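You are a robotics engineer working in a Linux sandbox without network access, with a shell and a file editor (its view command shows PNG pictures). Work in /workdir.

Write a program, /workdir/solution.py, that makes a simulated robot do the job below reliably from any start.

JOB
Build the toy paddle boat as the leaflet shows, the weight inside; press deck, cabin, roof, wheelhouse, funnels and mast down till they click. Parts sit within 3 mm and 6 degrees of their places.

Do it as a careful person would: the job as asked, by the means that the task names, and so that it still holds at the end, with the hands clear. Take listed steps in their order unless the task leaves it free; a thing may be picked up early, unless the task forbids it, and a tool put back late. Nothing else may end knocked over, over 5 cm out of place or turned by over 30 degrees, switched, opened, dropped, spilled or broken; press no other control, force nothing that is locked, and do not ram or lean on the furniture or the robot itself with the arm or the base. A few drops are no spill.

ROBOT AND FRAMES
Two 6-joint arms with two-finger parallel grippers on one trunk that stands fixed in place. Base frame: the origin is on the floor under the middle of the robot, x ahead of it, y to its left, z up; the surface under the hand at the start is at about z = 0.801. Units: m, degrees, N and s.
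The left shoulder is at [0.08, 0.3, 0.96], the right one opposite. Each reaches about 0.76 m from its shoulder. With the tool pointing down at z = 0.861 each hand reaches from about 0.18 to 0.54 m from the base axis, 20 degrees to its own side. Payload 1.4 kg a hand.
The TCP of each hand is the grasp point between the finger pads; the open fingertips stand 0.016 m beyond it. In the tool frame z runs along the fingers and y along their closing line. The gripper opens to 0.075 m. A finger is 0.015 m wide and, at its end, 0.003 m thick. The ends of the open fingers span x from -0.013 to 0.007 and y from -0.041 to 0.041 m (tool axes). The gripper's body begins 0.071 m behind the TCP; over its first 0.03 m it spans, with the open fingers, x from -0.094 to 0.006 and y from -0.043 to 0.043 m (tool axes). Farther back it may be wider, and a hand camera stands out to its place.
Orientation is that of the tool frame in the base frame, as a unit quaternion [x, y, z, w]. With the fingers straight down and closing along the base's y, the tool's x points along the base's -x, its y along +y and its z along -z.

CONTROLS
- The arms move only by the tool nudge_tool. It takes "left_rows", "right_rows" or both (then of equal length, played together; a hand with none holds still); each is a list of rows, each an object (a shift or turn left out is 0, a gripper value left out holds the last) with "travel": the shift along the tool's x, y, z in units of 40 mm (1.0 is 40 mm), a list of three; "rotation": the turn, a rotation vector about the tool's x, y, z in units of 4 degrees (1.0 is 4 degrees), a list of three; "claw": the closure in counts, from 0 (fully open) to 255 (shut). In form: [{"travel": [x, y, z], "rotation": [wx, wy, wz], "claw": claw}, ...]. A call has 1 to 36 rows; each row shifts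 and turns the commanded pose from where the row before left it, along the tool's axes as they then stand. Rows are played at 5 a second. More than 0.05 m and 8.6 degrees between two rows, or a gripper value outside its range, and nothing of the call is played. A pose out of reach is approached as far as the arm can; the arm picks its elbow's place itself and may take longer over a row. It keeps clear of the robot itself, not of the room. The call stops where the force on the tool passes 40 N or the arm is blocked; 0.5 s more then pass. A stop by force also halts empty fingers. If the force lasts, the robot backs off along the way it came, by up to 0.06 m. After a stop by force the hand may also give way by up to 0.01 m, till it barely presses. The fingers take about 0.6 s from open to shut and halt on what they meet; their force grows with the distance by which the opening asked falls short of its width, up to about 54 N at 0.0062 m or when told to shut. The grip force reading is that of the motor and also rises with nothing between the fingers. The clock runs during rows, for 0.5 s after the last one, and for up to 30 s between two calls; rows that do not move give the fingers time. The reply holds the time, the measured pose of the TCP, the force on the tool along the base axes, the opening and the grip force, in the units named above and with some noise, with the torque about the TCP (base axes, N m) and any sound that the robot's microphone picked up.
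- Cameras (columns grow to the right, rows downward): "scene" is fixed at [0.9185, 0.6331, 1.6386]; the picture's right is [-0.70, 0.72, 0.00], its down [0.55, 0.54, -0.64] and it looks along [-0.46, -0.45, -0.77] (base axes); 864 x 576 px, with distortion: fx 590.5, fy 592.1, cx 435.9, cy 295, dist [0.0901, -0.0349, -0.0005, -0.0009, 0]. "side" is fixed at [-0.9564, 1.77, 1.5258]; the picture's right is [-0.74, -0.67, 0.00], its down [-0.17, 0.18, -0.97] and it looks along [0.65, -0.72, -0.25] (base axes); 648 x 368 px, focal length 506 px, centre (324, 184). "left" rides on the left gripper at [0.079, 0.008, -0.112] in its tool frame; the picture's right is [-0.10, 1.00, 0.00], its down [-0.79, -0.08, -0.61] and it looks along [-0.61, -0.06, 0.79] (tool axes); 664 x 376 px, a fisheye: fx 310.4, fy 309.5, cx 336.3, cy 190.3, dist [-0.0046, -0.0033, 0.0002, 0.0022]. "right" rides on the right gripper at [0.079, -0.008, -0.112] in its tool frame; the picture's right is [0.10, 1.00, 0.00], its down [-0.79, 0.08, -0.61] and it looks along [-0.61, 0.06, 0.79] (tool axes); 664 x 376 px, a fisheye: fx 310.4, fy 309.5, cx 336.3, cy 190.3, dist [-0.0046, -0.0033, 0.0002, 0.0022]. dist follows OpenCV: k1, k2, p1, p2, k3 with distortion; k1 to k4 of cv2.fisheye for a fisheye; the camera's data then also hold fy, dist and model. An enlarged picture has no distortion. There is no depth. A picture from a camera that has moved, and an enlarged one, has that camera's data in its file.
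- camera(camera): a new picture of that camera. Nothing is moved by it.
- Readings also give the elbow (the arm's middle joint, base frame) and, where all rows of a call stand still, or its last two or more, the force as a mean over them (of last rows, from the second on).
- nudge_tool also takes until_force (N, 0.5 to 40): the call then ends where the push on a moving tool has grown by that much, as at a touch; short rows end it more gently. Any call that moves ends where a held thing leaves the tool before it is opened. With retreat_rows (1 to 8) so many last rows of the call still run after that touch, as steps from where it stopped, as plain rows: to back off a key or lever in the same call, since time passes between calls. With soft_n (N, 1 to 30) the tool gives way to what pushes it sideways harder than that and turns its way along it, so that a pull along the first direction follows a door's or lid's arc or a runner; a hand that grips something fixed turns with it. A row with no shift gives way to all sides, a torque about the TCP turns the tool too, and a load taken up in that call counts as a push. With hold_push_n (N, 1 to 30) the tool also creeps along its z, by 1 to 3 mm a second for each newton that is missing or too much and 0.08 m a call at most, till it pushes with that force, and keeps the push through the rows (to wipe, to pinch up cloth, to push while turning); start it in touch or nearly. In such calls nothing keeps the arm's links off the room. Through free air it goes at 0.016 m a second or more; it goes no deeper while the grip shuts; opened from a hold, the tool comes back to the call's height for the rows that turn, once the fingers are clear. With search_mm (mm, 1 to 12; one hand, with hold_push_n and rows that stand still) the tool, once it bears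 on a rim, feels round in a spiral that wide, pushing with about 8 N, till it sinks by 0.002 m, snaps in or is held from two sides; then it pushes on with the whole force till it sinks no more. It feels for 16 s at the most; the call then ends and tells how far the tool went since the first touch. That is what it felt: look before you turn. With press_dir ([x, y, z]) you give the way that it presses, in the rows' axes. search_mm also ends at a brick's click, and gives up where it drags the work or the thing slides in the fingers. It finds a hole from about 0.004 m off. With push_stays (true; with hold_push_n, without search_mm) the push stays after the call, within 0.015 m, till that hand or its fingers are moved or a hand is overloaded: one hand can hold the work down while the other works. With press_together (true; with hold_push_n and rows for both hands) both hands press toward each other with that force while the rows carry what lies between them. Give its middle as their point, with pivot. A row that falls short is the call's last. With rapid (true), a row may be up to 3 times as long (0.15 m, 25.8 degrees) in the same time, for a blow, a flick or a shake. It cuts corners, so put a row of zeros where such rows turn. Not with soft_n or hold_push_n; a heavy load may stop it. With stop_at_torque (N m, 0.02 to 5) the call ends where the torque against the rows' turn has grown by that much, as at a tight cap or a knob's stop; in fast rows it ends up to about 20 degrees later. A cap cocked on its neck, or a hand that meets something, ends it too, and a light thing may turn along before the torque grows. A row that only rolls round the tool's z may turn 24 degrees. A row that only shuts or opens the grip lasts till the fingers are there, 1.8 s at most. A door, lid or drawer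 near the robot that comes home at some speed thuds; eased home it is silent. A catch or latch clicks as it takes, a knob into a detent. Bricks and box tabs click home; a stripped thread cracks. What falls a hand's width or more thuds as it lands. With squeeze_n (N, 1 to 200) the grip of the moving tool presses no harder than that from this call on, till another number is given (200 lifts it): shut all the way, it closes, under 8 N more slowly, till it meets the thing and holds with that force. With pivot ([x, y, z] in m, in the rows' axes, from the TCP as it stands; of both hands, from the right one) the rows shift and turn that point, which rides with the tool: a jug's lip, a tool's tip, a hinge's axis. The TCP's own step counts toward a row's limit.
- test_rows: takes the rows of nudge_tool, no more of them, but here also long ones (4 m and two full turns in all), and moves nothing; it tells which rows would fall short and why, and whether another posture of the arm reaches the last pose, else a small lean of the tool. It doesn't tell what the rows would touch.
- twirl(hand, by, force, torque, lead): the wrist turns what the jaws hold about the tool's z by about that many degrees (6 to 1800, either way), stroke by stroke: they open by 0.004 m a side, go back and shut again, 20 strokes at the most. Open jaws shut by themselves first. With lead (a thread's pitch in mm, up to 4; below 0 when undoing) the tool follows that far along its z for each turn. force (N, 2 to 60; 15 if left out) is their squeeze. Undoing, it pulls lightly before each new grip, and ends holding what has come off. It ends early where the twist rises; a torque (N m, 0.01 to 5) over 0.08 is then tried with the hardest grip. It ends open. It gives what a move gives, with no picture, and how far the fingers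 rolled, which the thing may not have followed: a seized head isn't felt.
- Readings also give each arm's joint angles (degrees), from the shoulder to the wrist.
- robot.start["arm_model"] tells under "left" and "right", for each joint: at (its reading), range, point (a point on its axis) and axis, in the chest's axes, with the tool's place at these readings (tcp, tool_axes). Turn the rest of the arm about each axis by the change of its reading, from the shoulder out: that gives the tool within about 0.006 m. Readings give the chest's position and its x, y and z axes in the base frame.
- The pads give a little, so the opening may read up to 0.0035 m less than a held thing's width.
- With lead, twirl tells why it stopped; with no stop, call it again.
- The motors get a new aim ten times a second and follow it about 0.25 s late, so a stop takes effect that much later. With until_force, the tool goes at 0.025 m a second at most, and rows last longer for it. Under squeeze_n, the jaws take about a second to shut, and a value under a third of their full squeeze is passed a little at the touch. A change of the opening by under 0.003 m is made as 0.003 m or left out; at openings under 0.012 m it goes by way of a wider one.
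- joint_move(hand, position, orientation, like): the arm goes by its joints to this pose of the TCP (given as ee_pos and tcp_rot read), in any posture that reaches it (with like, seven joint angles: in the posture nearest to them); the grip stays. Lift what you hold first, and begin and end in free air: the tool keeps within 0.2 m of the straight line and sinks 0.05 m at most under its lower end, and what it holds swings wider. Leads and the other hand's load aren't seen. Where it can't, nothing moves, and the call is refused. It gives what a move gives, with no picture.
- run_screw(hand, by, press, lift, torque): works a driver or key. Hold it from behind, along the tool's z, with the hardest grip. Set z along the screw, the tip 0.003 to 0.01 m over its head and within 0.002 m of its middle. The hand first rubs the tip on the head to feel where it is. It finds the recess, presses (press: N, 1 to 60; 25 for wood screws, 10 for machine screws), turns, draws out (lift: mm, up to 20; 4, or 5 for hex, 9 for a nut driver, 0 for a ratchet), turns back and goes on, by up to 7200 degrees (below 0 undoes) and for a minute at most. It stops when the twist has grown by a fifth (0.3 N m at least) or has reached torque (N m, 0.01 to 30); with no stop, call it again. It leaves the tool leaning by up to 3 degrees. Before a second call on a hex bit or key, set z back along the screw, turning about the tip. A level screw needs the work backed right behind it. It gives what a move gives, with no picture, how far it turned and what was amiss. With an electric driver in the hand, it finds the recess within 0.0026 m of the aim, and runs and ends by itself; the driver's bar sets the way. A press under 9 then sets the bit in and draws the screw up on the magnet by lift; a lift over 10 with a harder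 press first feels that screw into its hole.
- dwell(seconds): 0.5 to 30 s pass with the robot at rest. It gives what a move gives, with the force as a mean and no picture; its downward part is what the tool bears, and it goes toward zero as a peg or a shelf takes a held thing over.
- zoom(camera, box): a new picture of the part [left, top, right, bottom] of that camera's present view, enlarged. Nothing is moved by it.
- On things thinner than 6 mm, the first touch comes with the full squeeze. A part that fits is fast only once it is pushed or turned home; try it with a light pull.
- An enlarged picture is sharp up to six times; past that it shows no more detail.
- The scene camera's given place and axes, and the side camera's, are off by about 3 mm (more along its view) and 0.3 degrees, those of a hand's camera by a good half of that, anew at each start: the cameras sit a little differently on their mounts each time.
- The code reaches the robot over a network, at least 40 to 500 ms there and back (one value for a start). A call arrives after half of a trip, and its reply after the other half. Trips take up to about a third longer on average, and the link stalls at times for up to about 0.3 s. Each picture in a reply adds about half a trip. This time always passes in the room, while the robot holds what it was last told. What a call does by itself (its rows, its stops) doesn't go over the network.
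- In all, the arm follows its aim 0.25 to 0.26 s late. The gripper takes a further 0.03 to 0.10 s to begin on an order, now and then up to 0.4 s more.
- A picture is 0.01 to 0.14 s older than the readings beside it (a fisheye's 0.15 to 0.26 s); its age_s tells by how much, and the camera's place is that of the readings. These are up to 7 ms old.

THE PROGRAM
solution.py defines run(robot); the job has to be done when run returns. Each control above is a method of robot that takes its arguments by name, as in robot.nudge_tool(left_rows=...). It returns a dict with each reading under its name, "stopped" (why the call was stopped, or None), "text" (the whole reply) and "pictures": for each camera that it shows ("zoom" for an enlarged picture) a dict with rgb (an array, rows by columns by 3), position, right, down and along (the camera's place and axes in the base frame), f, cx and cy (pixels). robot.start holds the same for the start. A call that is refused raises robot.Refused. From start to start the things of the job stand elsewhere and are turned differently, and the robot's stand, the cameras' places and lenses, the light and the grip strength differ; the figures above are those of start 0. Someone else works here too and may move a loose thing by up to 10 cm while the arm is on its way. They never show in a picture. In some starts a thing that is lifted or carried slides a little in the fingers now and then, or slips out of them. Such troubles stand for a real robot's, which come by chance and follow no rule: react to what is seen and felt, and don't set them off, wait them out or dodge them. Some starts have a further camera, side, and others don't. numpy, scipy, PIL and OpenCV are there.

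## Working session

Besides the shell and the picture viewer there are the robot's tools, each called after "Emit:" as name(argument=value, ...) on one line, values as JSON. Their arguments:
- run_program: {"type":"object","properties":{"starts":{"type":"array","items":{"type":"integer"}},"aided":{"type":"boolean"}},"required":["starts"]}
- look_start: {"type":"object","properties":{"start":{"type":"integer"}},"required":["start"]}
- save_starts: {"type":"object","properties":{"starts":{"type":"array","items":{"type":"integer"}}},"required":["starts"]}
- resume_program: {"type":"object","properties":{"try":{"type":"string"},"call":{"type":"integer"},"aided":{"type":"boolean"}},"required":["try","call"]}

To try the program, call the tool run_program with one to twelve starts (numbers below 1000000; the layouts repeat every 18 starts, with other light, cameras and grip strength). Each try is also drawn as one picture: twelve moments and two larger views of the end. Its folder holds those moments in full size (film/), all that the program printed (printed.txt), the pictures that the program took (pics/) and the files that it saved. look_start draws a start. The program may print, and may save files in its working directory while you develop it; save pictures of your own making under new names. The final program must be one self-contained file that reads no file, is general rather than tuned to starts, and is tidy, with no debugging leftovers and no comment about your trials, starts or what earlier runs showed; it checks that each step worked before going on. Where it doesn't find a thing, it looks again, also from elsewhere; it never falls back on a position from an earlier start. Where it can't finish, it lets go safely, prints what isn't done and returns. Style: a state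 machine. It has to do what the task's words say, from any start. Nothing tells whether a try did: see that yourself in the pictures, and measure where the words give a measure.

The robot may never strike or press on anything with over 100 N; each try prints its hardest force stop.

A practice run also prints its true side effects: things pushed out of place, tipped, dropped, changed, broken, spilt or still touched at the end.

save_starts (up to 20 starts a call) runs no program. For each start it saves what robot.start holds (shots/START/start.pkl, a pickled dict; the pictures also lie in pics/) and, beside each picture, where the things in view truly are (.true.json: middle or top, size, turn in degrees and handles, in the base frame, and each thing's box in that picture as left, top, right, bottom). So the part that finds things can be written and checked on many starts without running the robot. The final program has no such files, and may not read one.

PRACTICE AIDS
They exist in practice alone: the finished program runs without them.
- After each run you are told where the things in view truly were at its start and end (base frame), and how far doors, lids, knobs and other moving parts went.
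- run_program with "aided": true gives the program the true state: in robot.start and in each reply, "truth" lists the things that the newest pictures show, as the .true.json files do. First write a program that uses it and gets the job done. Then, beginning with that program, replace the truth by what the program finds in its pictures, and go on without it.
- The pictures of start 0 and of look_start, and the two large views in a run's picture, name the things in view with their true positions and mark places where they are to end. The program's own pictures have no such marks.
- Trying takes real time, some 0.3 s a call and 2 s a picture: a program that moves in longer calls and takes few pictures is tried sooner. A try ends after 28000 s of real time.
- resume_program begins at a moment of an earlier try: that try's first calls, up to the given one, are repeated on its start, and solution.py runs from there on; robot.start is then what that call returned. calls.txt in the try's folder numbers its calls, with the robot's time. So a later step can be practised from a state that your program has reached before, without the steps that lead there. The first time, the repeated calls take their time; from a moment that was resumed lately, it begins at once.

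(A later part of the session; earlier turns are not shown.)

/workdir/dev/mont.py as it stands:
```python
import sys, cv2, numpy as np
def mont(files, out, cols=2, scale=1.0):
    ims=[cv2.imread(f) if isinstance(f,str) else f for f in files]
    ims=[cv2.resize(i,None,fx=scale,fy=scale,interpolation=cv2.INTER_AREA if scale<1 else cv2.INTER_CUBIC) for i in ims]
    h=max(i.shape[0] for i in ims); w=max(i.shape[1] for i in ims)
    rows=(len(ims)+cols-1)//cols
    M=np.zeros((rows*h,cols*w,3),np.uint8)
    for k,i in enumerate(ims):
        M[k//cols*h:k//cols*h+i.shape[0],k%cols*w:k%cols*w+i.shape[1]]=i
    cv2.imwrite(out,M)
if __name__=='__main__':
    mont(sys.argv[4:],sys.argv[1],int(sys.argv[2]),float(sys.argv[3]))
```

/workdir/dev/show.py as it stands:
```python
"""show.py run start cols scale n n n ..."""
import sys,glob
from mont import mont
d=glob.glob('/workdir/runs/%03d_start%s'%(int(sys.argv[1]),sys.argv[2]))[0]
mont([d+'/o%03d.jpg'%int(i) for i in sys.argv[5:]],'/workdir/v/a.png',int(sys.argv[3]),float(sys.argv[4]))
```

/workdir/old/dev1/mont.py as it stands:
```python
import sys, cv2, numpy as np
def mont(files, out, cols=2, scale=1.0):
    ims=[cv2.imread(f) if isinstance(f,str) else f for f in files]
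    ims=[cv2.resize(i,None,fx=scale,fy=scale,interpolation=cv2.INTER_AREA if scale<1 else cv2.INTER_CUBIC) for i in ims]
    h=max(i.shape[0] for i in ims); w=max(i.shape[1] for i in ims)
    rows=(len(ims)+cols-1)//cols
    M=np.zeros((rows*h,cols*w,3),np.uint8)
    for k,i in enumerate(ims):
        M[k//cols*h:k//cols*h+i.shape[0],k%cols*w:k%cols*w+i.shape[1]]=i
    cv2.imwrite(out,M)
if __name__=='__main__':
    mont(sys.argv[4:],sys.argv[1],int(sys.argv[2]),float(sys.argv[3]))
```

Emit:
run_program(starts=[74,75,76,77,78,79,80,81,82,83,84,85], aided=true)

```text
start 74: the program ran to its end; ended at 782 s after 450 calls; force stops 0; side effects: none; picture: runs/027_start74/film.png
truly, at the start (base frame, m): boat hull middle [0.305, -0.184, 0.826], turned 104.0 degrees; metal weight middle [0.309, 0.282, 0.81], turned -29.0 degrees; paddle wheel middle [0.257, -0.014, 0.821], turned 136.0 degrees; green flag middle [0.455, 0.166, 0.799], turned -104.0 degrees; life ring middle [0.395, -0.178, 0.804], turned -87.0 degrees; boat deck middle [0.385, 0.146, 0.808], turned -86.0 degrees; boat cabin middle [0.456, -0.541, 0.816], turned -120.0 degrees; cabin roof middle [0.381, -0.443, 0.813], turned -177.0 degrees; boat wheelhouse middle [0.363, -0.555, 0.814], turned 80.0 degrees; orange funnel middle [0.477, -0.365, 0.808], turned 123.0 degrees; orange funnel middle [0.382, -0.345, 0.808], turned -105.0 degrees; boat mast middle [0.333, -0.51, 0.839], turned -86.0 degrees; pacifier middle [0.498, 0.373, 0.814], turned -87.0 degrees; spare toothbrush head middle [0.499, 0.188, 0.829], turned -87.0 degrees; tweezers middle [0.504, 0.264, 0.794], turned -7.0 degrees; spare toothbrush head middle [0.501, 0.158, 0.829], turned -87.0 degrees
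truly, at the end (base frame, m): boat hull middle [0.304, -0.184, 0.826], turned 104.0 degrees; metal weight middle [0.301, -0.173, 0.834], turned -77.0 degrees; paddle wheel middle [0.327, -0.279, 0.837], turned 104.0 degrees; green flag middle [0.283, -0.1, 0.91], turned 103.0 degrees; life ring middle [0.315, -0.231, 0.845], turned 7.0 degrees; boat deck middle [0.299, -0.164, 0.844], turned 104.0 degrees; boat cabin middle [0.301, -0.172, 0.857], turned -77.0 degrees; cabin roof middle [0.301, -0.172, 0.88], turned 104.0 degrees; boat wheelhouse middle [0.296, -0.153, 0.894], turned -166.0 degrees; orange funnel middle [0.321, -0.193, 0.901], turned -158.0 degrees; orange funnel middle [0.292, -0.2, 0.901], turned -110.0 degrees; boat mast middle [0.286, -0.11, 0.88], turned 91.0 degrees; dabber dish middle [0.544, -0.395, 0.881], slid to -0.0 (shut 0.0, open 0.004); dental retainer middle [0.507, 0.466, 0.796], turned -67.0 degrees; pacifier middle [0.498, 0.373, 0.814], turned -87.0 degrees; polish remover dabber middle [0.544, -0.395, 0.832], turned -87.0 degrees
truly, parts that move: dabber dish slides from 0 (shut) to 4 (open) mm: -0 at the start, -0 to -0 on the way, -0 at the end; makeup drawer slides from 0 (shut) to 425 (open) mm: 0 at the start, 0 to 0 on the way, 0 at the end; nail care drawer slides from 0 (shut) to 425 (open) mm: 0 at the start, 0 to 0 on the way, 0 at the end
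The boat is built.

start 75: the program ran to its end; ended at 752 s after 444 calls; force stops 0; side effects: none; picture: runs/027_start75/film.png
truly, at the start (base frame, m): boat hull middle [0.411, -0.018, 0.838], turned -88.0 degrees; metal weight middle [0.321, 0.042, 0.821], turned -179.0 degrees; paddle wheel middle [0.35, 0.266, 0.832], turned -88.0 degrees; green flag middle [0.405, 0.14, 0.819], turned -126.0 degrees; life ring middle [0.302, 0.11, 0.815], turned -32.0 degrees; boat deck middle [0.45, 0.263, 0.82], turned -88.0 degrees; boat cabin middle [0.478, -0.203, 0.827], turned -88.0 degrees; cabin roof middle [0.506, -0.436, 0.824], turned 113.0 degrees; boat wheelhouse middle [0.409, -0.257, 0.825], turned 4.0 degrees; orange funnel middle [0.38, -0.434, 0.82], turned 85.0 degrees; orange funnel middle [0.497, -0.128, 0.82], turned -80.0 degrees; boat mast middle [0.38, -0.391, 0.851], turned -88.0 degrees; spare toothbrush head middle [0.561, 0.286, 0.84], turned -88.0 degrees; spare toothbrush head middle [0.562, 0.256, 0.84], turned -88.0 degrees; tweezers middle [0.568, 0.362, 0.805], turned -8.0 degrees; dabber dish middle [0.593, -0.298, 0.892], slid to -0.0 (shut 0.0, open 0.004)
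truly, at the end (base frame, m): boat hull middle [0.41, -0.019, 0.838], turned -88.0 degrees; metal weight middle [0.411, -0.03, 0.845], turned -87.0 degrees; paddle wheel middle [0.405, 0.08, 0.848], turned 92.0 degrees; green flag middle [0.414, -0.104, 0.922], turned -87.0 degrees; life ring middle [0.408, 0.031, 0.856], turned 54.0 degrees; boat deck middle [0.411, -0.04, 0.856], turned -88.0 degrees; boat cabin middle [0.411, -0.031, 0.868], turned 93.0 degrees; cabin roof middle [0.411, -0.031, 0.892], turned -87.0 degrees; boat wheelhouse middle [0.411, -0.051, 0.906], turned -87.0 degrees; orange funnel middle [0.394, -0.006, 0.913], turned 164.0 degrees; orange funnel middle [0.424, -0.005, 0.913], turned -179.0 degrees; boat mast middle [0.413, -0.094, 0.892], turned -83.0 degrees; pacifier middle [0.564, 0.471, 0.825], turned -88.0 degrees; dabber dish middle [0.593, -0.298, 0.892], slid to -0.0 (shut 0.0, open 0.004); gel pot lid middle [0.597, -0.408, 0.829], turned -88.0 degrees; dental retainer middle [0.574, 0.563, 0.808], turned -68.0 degrees
truly, parts that move: dabber dish slides from 0 (shut) to 4 (open) mm: -0 at the start, -0 to -0 on the way, -0 at the end; nail care drawer slides from 0 (shut) to 425 (open) mm: 0 at the start, 0 to 0 on the way, 0 at the end
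The boat is built.

start 76: the program ran to its end; ended at 590 s after 406 calls; force stops 0; side effects: none; picture: runs/027_start76/film.png
truly, at the start (base frame, m): boat hull middle [0.415, -0.04, 0.834], turned -88.0 degrees; metal weight middle [0.356, 0.322, 0.817], turned -172.0 degrees; paddle wheel middle [0.347, 0.182, 0.828], turned -83.0 degrees; green flag middle [0.304, 0.119, 0.815], turned -169.0 degrees; life ring middle [0.506, -0.082, 0.811], turned 93.0 degrees; boat deck middle [0.447, 0.187, 0.816], turned -83.0 degrees; boat cabin middle [0.486, -0.279, 0.823], turned 172.0 degrees; cabin roof middle [0.513, -0.434, 0.82], turned -140.0 degrees; boat wheelhouse middle [0.319, -0.058, 0.821], turned 75.0 degrees; orange funnel middle [0.388, -0.446, 0.816], turned 37.0 degrees; orange funnel middle [0.436, -0.504, 0.816], turned 11.0 degrees; boat mast middle [0.432, -0.471, 0.847], turned -83.0 degrees; tweezers middle [0.556, 0.295, 0.801], turned -3.0 degrees; spare toothbrush head middle [0.555, 0.219, 0.836], turned -83.0 degrees; pacifier middle [0.542, 0.404, 0.821], turned -83.0 degrees; spare toothbrush head middle [0.558, 0.189, 0.836], turned -83.0 degrees
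truly, at the end (base frame, m): boat hull middle [0.41, -0.044, 0.834], turned -89.0 degrees; metal weight middle [0.41, -0.057, 0.841], turned 91.0 degrees; paddle wheel middle [0.407, 0.053, 0.844], turned -89.0 degrees; green flag middle [0.412, -0.13, 0.918], turned -89.0 degrees; life ring middle [0.41, 0.004, 0.852], turned 114.0 degrees; boat deck middle [0.411, -0.065, 0.852], turned -89.0 degrees; boat cabin middle [0.41, -0.056, 0.865], turned -89.0 degrees; cabin roof middle [0.41, -0.056, 0.888], turned -89.0 degrees; boat wheelhouse middle [0.411, -0.076, 0.902], turned 91.0 degrees; orange funnel middle [0.425, -0.031, 0.909], turned 160.0 degrees; orange funnel middle [0.395, -0.032, 0.909], turned 127.0 degrees; boat mast middle [0.412, -0.12, 0.888], turned -80.0 degrees; pacifier middle [0.542, 0.404, 0.821], turned -83.0 degrees; dental retainer middle [0.545, 0.496, 0.804], turned -63.0 degrees; dabber dish middle [0.636, -0.361, 0.889], slid to -0.0 (shut 0.0, open 0.004); bangle middle [0.548, 0.606, 0.804], turned -83.0 degrees
truly, parts that move: dabber dish slides from 0 (shut) to 4 (open) mm: -0 at the start, -0 to -0 on the way, -0 at the end; makeup drawer slides from 0 (shut) to 425 (open) mm: 0 at the start, 0 to 0 on the way, 0 at the end; nail care drawer slides from 0 (shut) to 425 (open) mm: 0 at the start, 0 to 0 on the way, 0 at the end
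The boat is built.

start 77: the program ran to its end; ended at 656 s after 414 calls; force stops 0; side effects: none; picture: runs/027_start77/film.png
truly, at the start (base frame, m): boat hull middle [0.347, -0.153, 0.831], turned -57.0 degrees; metal weight middle [0.321, 0.093, 0.814], turned 52.0 degrees; paddle wheel middle [0.327, 0.156, 0.825], turned -93.0 degrees; green flag middle [0.385, 0.278, 0.812], turned 51.0 degrees; life ring middle [0.396, 0.008, 0.808], turned -173.0 degrees; boat deck middle [0.426, 0.144, 0.813], turned -93.0 degrees; boat cabin middle [0.394, -0.352, 0.82], turned -48.0 degrees; cabin roof middle [0.362, -0.539, 0.817], turned -102.0 degrees; boat wheelhouse middle [0.31, 0.003, 0.818], turned -115.0 degrees; orange funnel middle [0.251, -0.435, 0.813], turned -70.0 degrees; orange funnel middle [0.263, -0.517, 0.813], turned 4.0 degrees; boat mast middle [0.298, -0.502, 0.844], turned -93.0 degrees; boat work board middle [0.357, -0.134, 0.804], turned -93.0 degrees; dabber dish middle [0.518, -0.428, 0.886], slid to -0.0 (shut 0.0, open 0.004); pacifier middle [0.558, 0.341, 0.818], turned -93.0 degrees; spare toothbrush head middle [0.538, 0.157, 0.833], turned -93.0 degrees
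truly, at the end (base frame, m): boat hull middle [0.345, -0.155, 0.831], turned -57.0 degrees; metal weight middle [0.351, -0.165, 0.838], turned 123.0 degrees; paddle wheel middle [0.292, -0.073, 0.841], turned -57.0 degrees; green flag middle [0.393, -0.227, 0.915], turned -57.0 degrees; life ring middle [0.318, -0.113, 0.849], turned -65.0 degrees; boat deck middle [0.357, -0.172, 0.849], turned -57.0 degrees; boat cabin middle [0.352, -0.165, 0.862], turned 124.0 degrees; cabin roof middle [0.352, -0.165, 0.885], turned -57.0 degrees; boat wheelhouse middle [0.363, -0.181, 0.899], turned -57.0 degrees; orange funnel middle [0.351, -0.135, 0.906], turned 109.0 degrees; orange funnel middle [0.326, -0.152, 0.906], turned 163.0 degrees; boat mast middle [0.387, -0.218, 0.885], turned -59.0 degrees; dabber dish middle [0.518, -0.428, 0.886], slid to -0.0 (shut 0.0, open 0.004); polish remover dabber middle [0.518, -0.428, 0.837], turned -93.0 degrees; gel pot lid middle [0.512, -0.538, 0.822], turned -93.0 degrees; gel polish pot middle [0.512, -0.538, 0.806], turned -93.0 degrees
truly, parts that move: dabber dish slides from 0 (shut) to 4 (open) mm: -0 at the start, -0 to -0 on the way, -0 at the end; nail care drawer slides from 0 (shut) to 425 (open) mm: 0 at the start, 0 to 0 on the way, 0 at the end
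The boat is built.

start 78: the program ran to its end; ended at 755 s after 485 calls; force stops 0; side effects: none; picture: runs/027_start78/film.png
truly, at the start (base frame, m): boat hull middle [0.446, -0.027, 0.841], turned -96.0 degrees; metal weight middle [0.39, 0.135, 0.825], turned 61.0 degrees; paddle wheel middle [0.429, 0.266, 0.836], turned -96.0 degrees; green flag middle [0.545, 0.092, 0.822], turned -23.0 degrees; life ring middle [0.361, 0.075, 0.819], turned -137.0 degrees; boat deck middle [0.527, 0.245, 0.823], turned -96.0 degrees; boat cabin middle [0.309, -0.409, 0.831], turned -98.0 degrees; cabin roof middle [0.38, -0.246, 0.828], turned -127.0 degrees; boat wheelhouse middle [0.36, -0.022, 0.829], turned -151.0 degrees; orange funnel middle [0.506, -0.083, 0.823], turned 132.0 degrees; orange funnel middle [0.542, -0.428, 0.815], turned -178.0 degrees; boat mast middle [0.36, -0.392, 0.854], turned -96.0 degrees; dabber dish middle [0.584, -0.331, 0.896], slid to -0.0 (shut 0.0, open 0.004); polish remover dabber middle [0.584, -0.331, 0.847], turned -96.0 degrees; gel pot lid middle [0.571, -0.441, 0.833], turned -96.0 degrees; gel polish pot middle [0.571, -0.441, 0.817], turned -96.0 degrees
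truly, at the end (base frame, m): boat hull middle [0.437, -0.031, 0.841], turned -96.0 degrees; metal weight middle [0.436, -0.043, 0.849], turned 84.0 degrees; paddle wheel middle [0.448, 0.066, 0.852], turned -96.0 degrees; green flag middle [0.428, -0.116, 0.925], turned -95.0 degrees; life ring middle [0.443, 0.018, 0.86], turned 16.0 degrees; boat deck middle [0.435, -0.052, 0.859], turned -96.0 degrees; boat cabin middle [0.436, -0.043, 0.872], turned -96.0 degrees; cabin roof middle [0.436, -0.043, 0.895], turned -96.0 degrees; boat wheelhouse middle [0.434, -0.063, 0.909], turned -96.0 degrees; orange funnel middle [0.453, -0.02, 0.916], turned 156.0 degrees; orange funnel middle [0.424, -0.016, 0.916], turned -121.0 degrees; boat mast middle [0.429, -0.107, 0.895], turned -95.0 degrees; dabber dish middle [0.584, -0.331, 0.896], slid to -0.0 (shut 0.0, open 0.004); gel pot lid middle [0.572, -0.441, 0.833], turned -96.0 degrees; first false fingernail middle [0.564, -0.508, 0.826], turned -96.0 degrees; second false fingernail middle [0.562, -0.524, 0.826], turned -96.0 degrees
truly, parts that move: dabber dish slides from 0 (shut) to 4 (open) mm: -0 at the start, -0 to -0 on the way, -0 at the end; nail care drawer slides from 0 (shut) to 425 (open) mm: 0 at the start, 0 to 0 on the way, 0 at the end
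Setback: the left arm was stopped in row 5 (left hand): the held thing left the tool; the commanded pose is now the measured one
The boat is built.

start 79: the program ran to its end; ended at 768 s after 469 calls; force stops 0; side effects: none; picture: runs/027_start79/film.png
truly, at the start (base frame, m): boat hull middle [0.545, -0.077, 0.839], turned -72.0 degrees; metal weight middle [0.423, -0.064, 0.823], turned -102.0 degrees; paddle wheel middle [0.413, 0.226, 0.834], turned -168.0 degrees; green flag middle [0.416, 0.326, 0.82], turned -99.0 degrees; life ring middle [0.421, 0.032, 0.817], turned -166.0 degrees; boat deck middle [0.532, 0.222, 0.821], turned -82.0 degrees; boat cabin middle [0.545, -0.251, 0.829], turned 4.0 degrees; cabin roof middle [0.582, -0.381, 0.826], turned -88.0 degrees; boat wheelhouse middle [0.432, -0.139, 0.827], turned -30.0 degrees; orange funnel middle [0.485, -0.342, 0.821], turned -69.0 degrees; orange funnel middle [0.54, -0.469, 0.821], turned 169.0 degrees; boat mast middle [0.479, -0.444, 0.852], turned -88.0 degrees; boat work board middle [0.508, -0.073, 0.812], turned -88.0 degrees; spare toothbrush head middle [0.666, 0.232, 0.842], turned -88.0 degrees; tweezers middle [0.674, 0.308, 0.807], turned -8.0 degrees; spare toothbrush head middle [0.667, 0.202, 0.842], turned -88.0 degrees
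truly, at the end (base frame, m): boat hull middle [0.511, -0.141, 0.839], turned -118.0 degrees; metal weight middle [0.506, -0.151, 0.847], turned -118.0 degrees; paddle wheel middle [0.557, -0.055, 0.85], turned -118.0 degrees; green flag middle [0.47, -0.217, 0.923], turned -118.0 degrees; life ring middle [0.533, -0.098, 0.858], turned 40.0 degrees; boat deck middle [0.501, -0.159, 0.857], turned -118.0 degrees; boat cabin middle [0.505, -0.151, 0.87], turned 62.0 degrees; cabin roof middle [0.505, -0.151, 0.893], turned -118.0 degrees; boat wheelhouse middle [0.496, -0.169, 0.907], turned -27.0 degrees; orange funnel middle [0.503, -0.122, 0.914], turned 151.0 degrees; orange funnel middle [0.53, -0.136, 0.914], turned 149.0 degrees; boat mast middle [0.475, -0.208, 0.893], turned -98.0 degrees; dabber dish middle [0.692, -0.352, 0.894], slid to -0.0 (shut 0.0, open 0.004); pacifier middle [0.67, 0.417, 0.827], turned -88.0 degrees; gel pot lid middle [0.696, -0.462, 0.83], turned -88.0 degrees; polish remover dabber middle [0.692, -0.352, 0.845], turned -88.0 degrees
truly, parts that move: dabber dish slides from 0 (shut) to 4 (open) mm: -0 at the start, -0 to -0 on the way, -0 at the end; nail care drawer slides from 0 (shut) to 425 (open) mm: 0 at the start, 0 to 0 on the way, 0 at the end; makeup drawer slides from 0 (shut) to 425 (open) mm: 0 at the start, 0 to 0 on the way, 0 at the end
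The boat is built.

start 80: the program ran to its end; ended at 967 s after 508 calls; force stops 0; side effects: none; picture: runs/027_start80/film.png
truly, at the start (base frame, m): boat hull middle [0.543, -0.086, 0.843], turned 80.0 degrees; metal weight middle [0.496, 0.072, 0.827], turned -11.0 degrees; paddle wheel middle [0.43, 0.001, 0.838], turned -154.0 degrees; green flag middle [0.513, 0.345, 0.824], turned 17.0 degrees; life ring middle [0.489, 0.272, 0.821], turned 28.0 degrees; boat deck middle [0.598, 0.276, 0.825], turned -87.0 degrees; boat cabin middle [0.574, -0.258, 0.833], turned -93.0 degrees; cabin roof middle [0.555, -0.447, 0.83], turned 115.0 degrees; boat wheelhouse middle [0.47, -0.496, 0.831], turned -66.0 degrees; orange funnel middle [0.415, -0.295, 0.825], turned 83.0 degrees; orange funnel middle [0.421, -0.125, 0.825], turned -23.0 degrees; boat mast middle [0.46, -0.438, 0.856], turned -93.0 degrees; boat work board middle [0.517, -0.071, 0.816], turned -93.0 degrees; dabber dish middle [0.68, -0.363, 0.898], slid to -0.0 (shut 0.0, open 0.004); polish remover dabber middle [0.68, -0.363, 0.849], turned -93.0 degrees; spare toothbrush head middle [0.697, 0.221, 0.846], turned -93.0 degrees
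truly, at the end (base frame, m): boat hull middle [0.49, -0.172, 0.843], turned 59.0 degrees; metal weight middle [0.497, -0.161, 0.851], turned 59.0 degrees; paddle wheel middle [0.441, -0.256, 0.854], turned -121.0 degrees; green flag middle [0.535, -0.098, 0.927], turned 59.0 degrees; life ring middle [0.466, -0.214, 0.862], turned 52.0 degrees; boat deck middle [0.501, -0.154, 0.861], turned 59.0 degrees; boat cabin middle [0.497, -0.162, 0.874], turned -121.0 degrees; cabin roof middle [0.497, -0.162, 0.897], turned 60.0 degrees; boat wheelhouse middle [0.507, -0.144, 0.911], turned 60.0 degrees; orange funnel middle [0.497, -0.191, 0.918], turned 139.0 degrees; orange funnel middle [0.471, -0.176, 0.918], turned 136.0 degrees; boat mast middle [0.529, -0.107, 0.897], turned 164.0 degrees; dabber dish middle [0.68, -0.363, 0.898], slid to -0.0 (shut 0.0, open 0.004); gel pot lid middle [0.675, -0.473, 0.835], turned -93.0 degrees; polish remover dabber middle [0.68, -0.363, 0.849], turned -93.0 degrees; first false fingernail middle [0.672, -0.541, 0.827], turned -93.0 degrees
truly, parts that move: dabber dish slides from 0 (shut) to 4 (open) mm: -0 at the start, -0 to -0 on the way, -0 at the end; nail care drawer slides from 0 (shut) to 425 (open) mm: 0 at the start, 0 to 0 on the way, 0 at the end; makeup drawer slides from 0 (shut) to 425 (open) mm: 0 at the start, 0 to 0 on the way, 0 at the end
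The boat is built.

start 81: the program ran to its end; ended at 670 s after 435 calls; force stops 0; side effects: none; picture: runs/027_start81/film.png
truly, at the start (base frame, m): boat hull middle [0.494, -0.173, 0.83], turned -95.0 degrees; metal weight middle [0.436, -0.035, 0.814], turned -79.0 degrees; paddle wheel middle [0.545, 0.265, 0.821], turned 168.0 degrees; green flag middle [0.473, 0.054, 0.811], turned -54.0 degrees; life ring middle [0.418, 0.178, 0.808], turned -141.0 degrees; boat deck middle [0.57, 0.1, 0.812], turned -95.0 degrees; boat cabin middle [0.521, -0.325, 0.82], turned -10.0 degrees; cabin roof middle [0.546, -0.461, 0.817], turned -96.0 degrees; boat wheelhouse middle [0.419, -0.462, 0.818], turned 146.0 degrees; orange funnel middle [0.477, -0.561, 0.812], turned 164.0 degrees; orange funnel middle [0.473, -0.38, 0.812], turned -14.0 degrees; boat mast middle [0.414, -0.539, 0.843], turned -95.0 degrees; boat work board middle [0.489, -0.175, 0.803], turned -95.0 degrees; dabber dish middle [0.637, -0.475, 0.885], slid to -0.0 (shut 0.0, open 0.004); polish remover dabber middle [0.637, -0.475, 0.836], turned -95.0 degrees; boat leaflet middle [0.707, -0.195, 0.927], turned -95.0 degrees
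truly, at the end (base frame, m): boat hull middle [0.487, -0.174, 0.83], turned -98.0 degrees; metal weight middle [0.485, -0.186, 0.838], turned 82.0 degrees; paddle wheel middle [0.498, -0.077, 0.841], turned 82.0 degrees; green flag middle [0.475, -0.26, 0.914], turned -97.0 degrees; life ring middle [0.493, -0.125, 0.849], turned 179.0 degrees; boat deck middle [0.484, -0.195, 0.848], turned -98.0 degrees; boat cabin middle [0.485, -0.186, 0.861], turned 82.0 degrees; cabin roof middle [0.485, -0.186, 0.884], turned -98.0 degrees; boat wheelhouse middle [0.482, -0.206, 0.898], turned 82.0 degrees; orange funnel middle [0.473, -0.159, 0.905], turned 140.0 degrees; orange funnel middle [0.503, -0.163, 0.905], turned 128.0 degrees; boat mast middle [0.476, -0.249, 0.884], turned -94.0 degrees; dabber dish middle [0.637, -0.475, 0.885], slid to -0.0 (shut 0.0, open 0.004); polish remover dabber middle [0.637, -0.475, 0.836], turned -95.0 degrees; gel pot lid middle [0.626, -0.584, 0.821], turned -95.0 degrees; gel polish pot middle [0.626, -0.584, 0.806], turned -95.0 degrees
truly, parts that move: dabber dish slides from 0 (shut) to 4 (open) mm: -0 at the start, -0 to -0 on the way, -0 at the end; nail care drawer slides from 0 (shut) to 425 (open) mm: 0 at the start, 0 to 0 on the way, 0 at the end; makeup drawer slides from 0 (shut) to 425 (open) mm: 0 at the start, 0 to 0 on the way, 0 at the end
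The boat is built.

start 82: the program ran to its end; ended at 629 s after 388 calls; force stops 0; side effects: none; picture: runs/027_start82/film.png
truly, at the start (base frame, m): boat hull middle [0.366, -0.069, 0.833], turned -107.0 degrees; metal weight middle [0.355, 0.223, 0.816], turned 150.0 degrees; paddle wheel middle [0.29, 0.301, 0.827], turned 151.0 degrees; green flag middle [0.339, 0.335, 0.802], turned -167.0 degrees; life ring middle [0.476, -0.094, 0.81], turned 15.0 degrees; boat deck middle [0.437, 0.177, 0.815], turned -87.0 degrees; boat cabin middle [0.453, -0.303, 0.822], turned -133.0 degrees; cabin roof middle [0.478, -0.434, 0.819], turned 137.0 degrees; boat wheelhouse middle [0.499, -0.519, 0.82], turned -74.0 degrees; orange funnel middle [0.47, -0.051, 0.815], turned 105.0 degrees; orange funnel middle [0.357, -0.243, 0.815], turned -166.0 degrees; boat mast middle [0.372, -0.477, 0.846], turned -87.0 degrees; tweezers middle [0.554, 0.277, 0.8], turned -7.0 degrees; spare toothbrush head middle [0.547, 0.201, 0.835], turned -87.0 degrees; pacifier middle [0.549, 0.387, 0.82], turned -87.0 degrees; dabber dish middle [0.584, -0.382, 0.888], slid to -0.0 (shut 0.0, open 0.004)
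truly, at the end (base frame, m): boat hull middle [0.367, -0.068, 0.833], turned -106.0 degrees; metal weight middle [0.363, -0.08, 0.84], turned -106.0 degrees; paddle wheel middle [0.394, 0.026, 0.843], turned 74.0 degrees; green flag middle [0.343, -0.151, 0.917], turned -106.0 degrees; life ring middle [0.381, -0.021, 0.851], turned -130.0 degrees; boat deck middle [0.361, -0.088, 0.851], turned -106.0 degrees; boat cabin middle [0.364, -0.08, 0.864], turned -106.0 degrees; cabin roof middle [0.364, -0.08, 0.887], turned -106.0 degrees; boat wheelhouse middle [0.358, -0.099, 0.901], turned -106.0 degrees; orange funnel middle [0.356, -0.051, 0.908], turned 135.0 degrees; orange funnel middle [0.385, -0.06, 0.908], turned 160.0 degrees; boat mast middle [0.346, -0.141, 0.887], turned -27.0 degrees; dabber dish middle [0.584, -0.382, 0.888], slid to -0.0 (shut 0.0, open 0.004); pacifier middle [0.549, 0.387, 0.82], turned -87.0 degrees; polish remover dabber middle [0.584, -0.382, 0.839], turned -87.0 degrees; dental retainer middle [0.559, 0.479, 0.803], turned -67.0 degrees
truly, parts that move: dabber dish slides from 0 (shut) to 4 (open) mm: -0 at the start, -0 to -0 on the way, -0 at the end; nail care drawer slides from 0 (shut) to 425 (open) mm: 0 at the start, 0 to 0 on the way, 0 at the end; wax warmer dial turns from 0 (shut) to 140 (open) degrees: 0 at the start, 0 to 0 on the way, 0 at the end; makeup drawer slides from 0 (shut) to 425 (open) mm: 0 at the start, 0 to 0 on the way, 0 at the end
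The boat is built.

start 83: the program ran to its end; ended at 1555 s after 463 calls; force stops 0; side effects: none; picture: runs/027_start83/film.png
truly, at the start (base frame, m): boat hull middle [0.473, -0.093, 0.834], turned -92.0 degrees; metal weight middle [0.436, 0.317, 0.818], turned -155.0 degrees; paddle wheel middle [0.428, 0.128, 0.828], turned -91.0 degrees; green flag middle [0.371, 0.074, 0.815], turned -84.0 degrees; life ring middle [0.394, -0.005, 0.812], turned 53.0 degrees; boat deck middle [0.53, 0.185, 0.816], turned -92.0 degrees; boat cabin middle [0.497, -0.402, 0.824], turned -92.0 degrees; cabin roof middle [0.396, -0.363, 0.821], turned -78.0 degrees; boat wheelhouse middle [0.468, -0.246, 0.822], turned -25.0 degrees; orange funnel middle [0.46, -0.541, 0.812], turned 94.0 degrees; orange funnel middle [0.566, -0.172, 0.816], turned -63.0 degrees; boat mast middle [0.418, -0.463, 0.847], turned -92.0 degrees; boat work board middle [0.467, -0.094, 0.807], turned -92.0 degrees; dabber dish middle [0.636, -0.384, 0.889], slid to -0.0 (shut 0.0, open 0.004); polish remover dabber middle [0.636, -0.384, 0.84], turned -92.0 degrees; spare toothbrush head middle [0.641, 0.201, 0.837], turned -92.0 degrees
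truly, at the end (base frame, m): boat hull middle [0.472, -0.093, 0.834], turned -92.0 degrees; metal weight middle [0.472, -0.105, 0.842], turned 88.0 degrees; paddle wheel middle [0.428, 0.128, 0.828], turned -91.0 degrees; green flag middle [0.371, 0.074, 0.815], turned -84.0 degrees; life ring middle [0.394, -0.005, 0.812], turned 53.0 degrees; boat deck middle [0.471, -0.114, 0.852], turned -92.0 degrees; boat cabin middle [0.497, -0.402, 0.824], turned -92.0 degrees; cabin roof middle [0.396, -0.363, 0.821], turned -78.0 degrees; boat wheelhouse middle [0.468, -0.246, 0.822], turned -25.0 degrees; orange funnel middle [0.46, -0.541, 0.812], turned 89.0 degrees; orange funnel middle [0.566, -0.172, 0.816], turned -63.0 degrees; boat mast middle [0.418, -0.463, 0.847], turned -92.0 degrees; dabber dish middle [0.636, -0.384, 0.889], slid to -0.0 (shut 0.0, open 0.004); polish remover dabber middle [0.636, -0.384, 0.84], turned -92.0 degrees; gel pot lid middle [0.633, -0.494, 0.826], turned -92.0 degrees; gel polish pot middle [0.633, -0.494, 0.81], turned -92.0 degrees
truly, parts that move: dabber dish slides from 0 (shut) to 4 (open) mm: -0 at the start, -0 to -0 on the way, -0 at the end; nail care drawer slides from 0 (shut) to 425 (open) mm: 0 at the start, 0 to 0 on the way, 0 at the end; makeup drawer slides from 0 (shut) to 425 (open) mm: 0 at the start, 0 to 0 on the way, 0 at the end
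Not done: the life ring is not on its seat; the paddle wheel is not on its seat; the cabin is not on its seat; the roof is not on its seat; the wheelhouse is not on its seat; the funnel is not on its seat; the funnel is not on its seat; the mast is not on its seat; the flag is not on its seat.

start 84: the program ran to its end; ended at 608 s after 277 calls; force stops 0; side effects: none; picture: runs/027_start84/film.png
truly, at the start (base frame, m): boat hull middle [0.406, -0.04, 0.83], turned -91.0 degrees; metal weight middle [0.302, 0.04, 0.813], turned 164.0 degrees; paddle wheel middle [0.32, 0.28, 0.824], turned -26.0 degrees; green flag middle [0.323, 0.386, 0.811], turned 17.0 degrees; life ring middle [0.479, 0.077, 0.807], turned -95.0 degrees; boat deck middle [0.462, 0.237, 0.812], turned -91.0 degrees; boat cabin middle [0.464, -0.242, 0.819], turned -177.0 degrees; cabin roof middle [0.455, -0.404, 0.816], turned 126.0 degrees; boat wheelhouse middle [0.29, -0.256, 0.817], turned 178.0 degrees; orange funnel middle [0.283, -0.328, 0.811], turned 63.0 degrees; orange funnel middle [0.385, -0.335, 0.812], turned 42.0 degrees; boat mast middle [0.354, -0.411, 0.843], turned -91.0 degrees; boat work board middle [0.401, -0.042, 0.803], turned -91.0 degrees; spare toothbrush head middle [0.576, 0.242, 0.832], turned -91.0 degrees; spare toothbrush head middle [0.576, 0.212, 0.832], turned -91.0 degrees; dabber dish middle [0.573, -0.343, 0.884], slid to -0.0 (shut 0.0, open 0.004)
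truly, at the end (base frame, m): boat hull middle [0.448, 0.086, 0.843], turned -95.0 degrees; metal weight middle [0.44, 0.075, 0.845], turned 85.0 degrees; paddle wheel middle [0.32, 0.28, 0.824], turned -26.0 degrees; green flag middle [0.323, 0.386, 0.811], turned 17.0 degrees; life ring middle [0.38, 0.169, 0.807], turned -39.0 degrees; boat deck middle [0.43, 0.066, 0.849], turned -95.0 degrees; boat cabin middle [0.464, -0.242, 0.819], turned -177.0 degrees; cabin roof middle [0.455, -0.404, 0.816], turned 126.0 degrees; boat wheelhouse middle [0.29, -0.256, 0.817], turned 178.0 degrees; orange funnel middle [0.283, -0.328, 0.811], turned 63.0 degrees; orange funnel middle [0.385, -0.335, 0.812], turned 41.0 degrees; boat mast middle [0.354, -0.411, 0.843], turned -91.0 degrees; dabber dish middle [0.573, -0.343, 0.884], slid to -0.0 (shut 0.0, open 0.004); gel pot lid middle [0.57, -0.453, 0.821], turned -91.0 degrees; polish remover dabber middle [0.573, -0.343, 0.836], turned -91.0 degrees; first false fingernail middle [0.569, -0.521, 0.814], turned -91.0 degrees
truly, parts that move: dabber dish slides from 0 (shut) to 4 (open) mm: -0 at the start, -0 to -0 on the way, -0 at the end; nail care drawer slides from 0 (shut) to 425 (open) mm: 0 at the start, 0 to 0 on the way, 0 at the end; roller set switch turns from -11 (shut) to 11 (open) degrees: -11 at the start, -11 to -11 on the way, -11 at the end
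Setback: the boat is not where it was
Setback: the boat is not where it was
Not done: the life ring is not on its seat; the paddle wheel is not on its seat; the cabin is not on its seat; the roof is not on its seat; the wheelhouse is not on its seat; the funnel is not on its seat; the funnel is not on its seat; the mast is not on its seat; the flag is not on its seat.

start 85: the program ran to its end; ended at 666 s after 398 calls; force stops 0; side effects: none; picture: runs/027_start85/film.png
truly, at the start (base frame, m): boat hull middle [0.41, -0.021, 0.843], turned -89.0 degrees; metal weight middle [0.436, 0.391, 0.827], turned -156.0 degrees; paddle wheel middle [0.321, 0.186, 0.838], turned 29.0 degrees; green flag middle [0.438, 0.128, 0.824], turned 156.0 degrees; life ring middle [0.483, 0.08, 0.821], turned 154.0 degrees; boat deck middle [0.455, 0.259, 0.825], turned -89.0 degrees; boat cabin middle [0.452, -0.236, 0.833], turned 17.0 degrees; cabin roof middle [0.494, -0.385, 0.83], turned -81.0 degrees; boat wheelhouse middle [0.315, 0.002, 0.831], turned -9.0 degrees; orange funnel middle [0.333, -0.108, 0.825], turned -83.0 degrees; orange funnel middle [0.319, -0.343, 0.825], turned -125.0 degrees; boat mast middle [0.372, -0.393, 0.856], turned -89.0 degrees; spare toothbrush head middle [0.566, 0.28, 0.846], turned -89.0 degrees; spare toothbrush head middle [0.566, 0.25, 0.846], turned -89.0 degrees; dabber dish middle [0.586, -0.305, 0.898], slid to -0.0 (shut 0.0, open 0.004); polish remover dabber middle [0.586, -0.305, 0.849], turned -89.0 degrees
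truly, at the end (base frame, m): boat hull middle [0.411, -0.02, 0.843], turned -89.0 degrees; metal weight middle [0.411, -0.032, 0.851], turned 91.0 degrees; paddle wheel middle [0.411, 0.077, 0.854], turned -89.0 degrees; green flag middle [0.411, -0.107, 0.927], turned -89.0 degrees; life ring middle [0.411, 0.028, 0.862], turned 142.0 degrees; boat deck middle [0.411, -0.041, 0.861], turned -89.0 degrees; boat cabin middle [0.411, -0.032, 0.874], turned 91.0 degrees; cabin roof middle [0.411, -0.032, 0.897], turned -89.0 degrees; boat wheelhouse middle [0.411, -0.052, 0.911], turned -90.0 degrees; orange funnel middle [0.395, -0.008, 0.918], turned 173.0 degrees; orange funnel middle [0.425, -0.007, 0.918], turned 166.0 degrees; boat mast middle [0.412, -0.096, 0.897], turned -84.0 degrees; pacifier middle [0.572, 0.465, 0.831], turned -89.0 degrees; dabber dish middle [0.586, -0.305, 0.898], slid to -0.0 (shut 0.0, open 0.004); gel pot lid middle [0.588, -0.415, 0.835], turned -89.0 degrees; first false fingernail middle [0.589, -0.483, 0.827], turned -89.0 degrees
truly, parts that move: dabber dish slides from 0 (shut) to 4 (open) mm: -0 at the start, -0 to -0 on the way, -0 at the end; makeup drawer slides from 0 (shut) to 425 (open) mm: 0 at the start, 0 to 0 on the way, 0 at the end; nail care drawer slides from 0 (shut) to 425 (open) mm: 0 at the start, 0 to 0 on the way, 0 at the end
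The boat is built.
```

```bash
cd /workdir && grep -E "spot ring|SEARCH|FETCH|amiss" runs/027_start83/out.txt | sed -E 's/ +/ /g' | cut -c1-120 | head -24; echo; dev/lg 27 84 "CHECKED deck" | head -70
```

```text
 34 c16 p8 spot ring ('0.54', ([-77.4, 84.3, -0. ]), ([0., 0., 1.]))
 34 c16 p8 spot ring ('0.53', ([-77.4, 84.3, -0. ]), ([0., 0., 1.]))
 56 c18 p8 amiss [('roof', (0.39))]
 76 c24 p11 amiss ['right']
 76 c24 p12 spot ring ('0.08', ([ 26.2, 163.4, -0. ]), ([-0., 0., 1.]))
 91 c28 p13 SEARCH weight
 141 c40 p18 spot ring ('0.09', ([-70.4, 75.6, -0.1]), ([ 0., -0., 1.]))
 141 c40 p18 SEARCH weight
 222 c60 p28 spot ring ('0.71', ([-76.8, 85.5, 0. ]), ([ 0., -0., 1.]))
 222 c60 p28 SEARCH weight
 233 c62 p28 amiss ['right']
 244 c66 p30 amiss [('wheelho', (0.4))]
 256 c70 p32 amiss [('ring', (0.09))]
 256 c70 p32 amiss [('ring', (0.09))]
 288 c78 p37 spot ring ('0.69', ([-77. , 85.3, 0.1]), ([ 0., -0., 1.]))
 288 c78 p37 SEARCH weight
 298 c80 p37 amiss [('ring', (0.1))]
 298 c80 p37 amiss [('ring', (0.09))]
 331 c89 p41 amiss ['right']
 331 c89 p42 spot ring ('0.08', ([-70.4, 73.8, 0. ]), ([ 0., -0., 1.]))
 331 c89 p42 SEARCH weight
 342 c91 p42 amiss [('wheelho', (0.4))]
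 342 c91 p43 spot ring ('0.10', ([ -15.2, -123.1, 0. ]), ([0., 0., 1.]))
 342 c91 p43 spot ring ('0.11', ([ -15.2, -125.3, 0. ]), ([-0., 0., 1.]))

 203 c111 p37 CHECKED deck True 0.84 [-0.3 -0.1 0.4 -0 -0.1 -0.2] ('true', [([21., -0., 18., 0., 0.])])
 203 c111 p37 PLAN ring left cost 5.7 width 29 to hull [15.3 15 ] [40 36.]
 203 c111 p37 FETCH ring
 216 c119 p39 grasp miss [-0.3 1 0.4 -0 -0.2 0.2]
 219 c121 p39 BRING ring
 223 c123 p39 LINE_UP ring
 223 c125 p39 amiss ['right']
 223 c125 p39 amiss [('hull', (0.05)), ('ring', (0.23))]
 223 c125 p39 amiss [('hull', (0.06)), ('ring', (0.23))]
 223 c125 p41 apart ring 0.23 0.23 20
 223 c125 p41 in hand [ 1.7 1 -4.6 -3.6 -3.5 -1.7]
 223 c125 p41 SETBACK the boat is not where it was
 223 c125 p41 RECOVER ring
 227 c127 p41 SEARCH ring
 232 c129 p42 spot hull ('0.07', ([ 64.1, 194.8, 0 ]), ([ 0., -0., 1.]))
 232 c129 p42 spot hull ('0.06', ([ 64.4, 187.7, -0 ]), ([-0., -0., 1.]))
 235 c131 p43 spot hull ('0.05', ([ 66.3, 212.1, -0 ]), ([ 0., -0., 1.]))
 235 c131 p43 spot hull ('0.04', ([56.9, 93.3, 0 ]), ([0., 0., 1.]))
 235 c131 p43 NO VIEWPOINT right 0
 238 c133 p43 amiss [('ring', (0.35))]
 238 c133 p44 spot hull ('0.04', ([51.4, 60.1, 0 ]), ([-0., -0., 1.]))
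 238 c133 p44 spot hull ('0.03', ([51.8, 65.8, 0 ]), ([-0., -0., 1.]))
 238 c133 p44 NO VIEWPOINT right 0
 245 c135 p45 spot hull ('0.04', ([46.6, 62.8, 0 ]), ([-0., 0., 1.]))
 245 c135 p45 spot hull ('0.04', ([47.3, 58.2, 0 ]), ([-0., 0., 1.]))
 248 c137 p46 spot hull ('0.04', ([48.6, 57.5, 0 ]), ([-0., 0., 1.]))
 248 c137 p46 spot hull ('0.04', ([41.7, 67.3, 0 ]), ([ 0., -0., 1.]))
 248 c137 p46 spot hull ('0.03', ([47 , 61.3, 0 ]), ([-0., 0., 1.]))
 248 c137 p46 spot hull ('0.03', ([46.7, 61.9, 0 ]), ([-0., 0., 1.]))
 248 c137 p46 SEARCH ring
 254 c139 p47 spot hull ('0.02', ([ 67.9, 181.5, -0 ]), ([0., 0., 1.]))
 254 c139 p47 spot hull ('0.04', ([ 76.6, 183.8, 0 ]), ([ 0., -0., 1.]))
 257 c141 p48 spot hull ('0.04', ([ 57.1, 144 , 0 ]), ([ 0., -0., 1.]))
 257 c141 p48 spot hull ('0.04', ([ 58.5, 140.4, 0 ]), ([ 0., -0., 1.]))
 261 c143 p49 spot hull ('0.04', ([ 57., 145., 0.]), ([0., 0., 1.]))
 261 c143 p49 spot hull ('0.04', ([ 57.8, 142.8, 0 ]), ([0., 0., 1.]))
 261 c143 p49 NO VIEWPOINT right 0
 268 c145 p50 spot hull ('0.04', ([ 57.8, 142 , 0 ]), ([0., 0., 1.]))
 268 c145 p50 spot hull ('0.04', ([ 57.7, 139.5, -0 ]), ([-0., 0., 1.]))
 272 c147 p51 spot hull ('0.04', ([ 57.9, 143.4, 0 ]), ([0., 0., 1.]))
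 272 c147 p51 spot hull ('0.04', ([ 57.4, 141.2, 0 ]), ([-0., -0., 1.]))
 272 c147 p51 spot hull ('0.04', ([ 57.3, 141.1, 0 ]), ([-0., -0., 1.]))
 272 c147 p51 spot hull ('0.04', ([ 57.6, 141.7, 0 ]), ([-0., 0., 1.]))
 272 c147 p51 SEARCH ring
 277 c149 p52 spot hull ('0.03', ([ 74.3, 180.7, 0 ]), ([ 0., -0., 1.]))
 277 c149 p52 spot hull ('0.04', ([ 69.4, 189.7, 0 ]), ([-0., -0., 1.]))
 284 c151 p53 spot hull ('0.04', ([ 44.9, 117.6, -0 ]), ([0., 0., 1.]))
 284 c151 p53 spot hull ('0.04', ([ 47 , 117.1, -0 ]), ([-0., -0., 1.]))
 290 c153 p54 spot hull ('0.04', ([ 47.1, 119.2, -0 ]), ([-0., -0., 1.]))
 290 c153 p54 spot hull ('0.04', ([ 46.4, 122.7, 0 ]), ([ 0., -0., 1.]))
 290 c153 p54 NO VIEWPOINT right 0
 297 c155 p55 spot hull ('0.05', ([ 51.4, 116.4, 0 ]), ([-0., -0., 1.]))
 297 c155 p55 spot hull ('0.04', ([ 52.3, 116.3, -0 ]), ([-0., 0., 1.]))
 301 c157 p56 spot hull ('0.04', ([ 42.8, 117.1, -0 ]), ([ 0., -0., 1.]))
 301 c157 p56 spot hull ('0.04', ([ 51., 123., -0.]), ([ 0., -0., 1.]))
 301 c157 p56 spot hull ('0.04', ([ 46.3, 121.9, -0 ]), ([-0., 0., 1.]))
 301 c157 p56 spot hull ('0.05', ([ 50.9, 116.3, 0 ]), ([-0., 0., 1.]))
 301 c157 p56 SEARCH ring
 307 c159 p57 spot hull ('0.04', ([ 69.2, 187.6, 0 ]), ([-0., -0., 1.]))
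 307 c159 p57 spot hull ('0.03', ([ 74.3, 182.5, 0 ]), ([0., 0., 1.]))
 310 c161 p58 spot hull ('0.04', ([ 54.7, 119.5, -0 ]), ([0., 0., 1.]))
 310 c161 p58 spot hull ('0.03', ([ 54.7, 117.5, -0 ]), ([0., 0., 1.]))
 314 c163 p59 spot hull ('0.03', ([ 55 , 118.7, -0 ]), ([ 0., -0., 1.]))
 314 c163 p59 spot hull ('0.04', ([ 54.8, 117.7, 0 ]), ([0., 0., 1.]))
 314 c163 p59 NO VIEWPOINT right 0
 320 c165 p60 spot hull ('0.04', ([ 53.9, 118.3, -0 ]), ([ 0., -0., 1.]))
 320 c165 p60 spot hull ('0.05', ([ 52.8, 107.7, -0 ]), ([0., 0., 1.]))
 323 c167 p61 spot hull ('0.05', ([ 52.7, 107.8, -0 ]), ([ 0., -0., 1.]))
 323 c167 p61 spot hull ('0.04', ([ 52.9, 120 , -0 ]), ([ 0., -0., 1.]))
 323 c167 p61 spot hull ('0.04', ([ 50.5, 113.2, -0.1]), ([ 0., -0., 1.]))
```

```bash
cd /workdir/dev && timeout 60 python show.py 27 84 3 0.75 37 38 40 41 43 44 45 46 53 && cp ../v/a.png ../v/b.png; timeout 60 python show.py 27 83 3 0.75 5 7 9 11 12 27 28 30 32; head -62 ../runs/027_start83/out.txt | grep -E "look|mount|amiss| aim" | sed -E 's/ +/ /g' | cut -c1-200
```

```text
 4 c3 p1 look 
 4 c3 p1 mount [-1.1 1.2 -0.8 0. -0.1 -0. ]
 10 c6 p2 look 
 10 c6 p2 mount [ 0.7 0.8 0.2 -0.1 0. 0. ]
 10 c8 p4 look board 0.45/331
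 10 c8 p4 aim left [-32.3 42.9 43.8 82.8 5.3 100.5] of 110
 18 c10 p5 look board 0.81/98 hull 0.86/75
 18 c10 p5 aim left [ 8.1 34. 60.9 81. -19.8 -45.2] of 169
 25 c12 p6 look board 0.80/132 hull 0.79/0
 25 c12 p6 aim right [-6.4 34.4 64.7 83.2 29.4 93.9] of 146
 30 c14 p7 look board 0.16/100 hull 0.63/80 roof 0.87/51
 30 c14 p7 aim right [-41.3 35.5 62.2 84.2 29.6 100.3] of 168
 34 c16 p8 look board 0.17/139 hull 0.60/0 roof 0.53/59
 34 c16 p8 aim right [ 5.1 47.5 51.2 83. -7.3 -58.6] of 276
 56 c18 p8 amiss [('roof', (0.39))]
 56 c18 p9 look hull 0.57/37 roof 0.50/56
 56 c18 p9 aim right [ 5.9 53.3 41.7 75.7 29.5 80.8] of 150
 63 c20 p10 look hull 0.66/60
 63 c20 p10 aim right [-35. 45.6 53.5 80.6 17. 108.7] of 215
 69 c22 p11 look board 0.20/45
 69 c22 p11 aim right [ 45. 21.1 95.6 51.8 6.6 111.6] of 233
 76 c24 p11 amiss ['right']
 76 c24 p12 look board 0.17/30 hull 0.72/87
 86 c26 p12 aim left [-38.7 40.6 65.4 80.3 17.3 78.3] of 251
 91 c28 p13 look board 0.79/37 wheel 0.88/74
 96 c29 p13 aim right [ 28.9 26.3 70.9 71.2 -5.6 -114.1] of 143
 101 c31 p14 look board 0.17/63 hull 0.68/90 roof 0.26/0 funnel 0.46/64
 109 c32 p14 aim left [-23.2 25.1 73.4 70.5 6. 107.8] of 150
```

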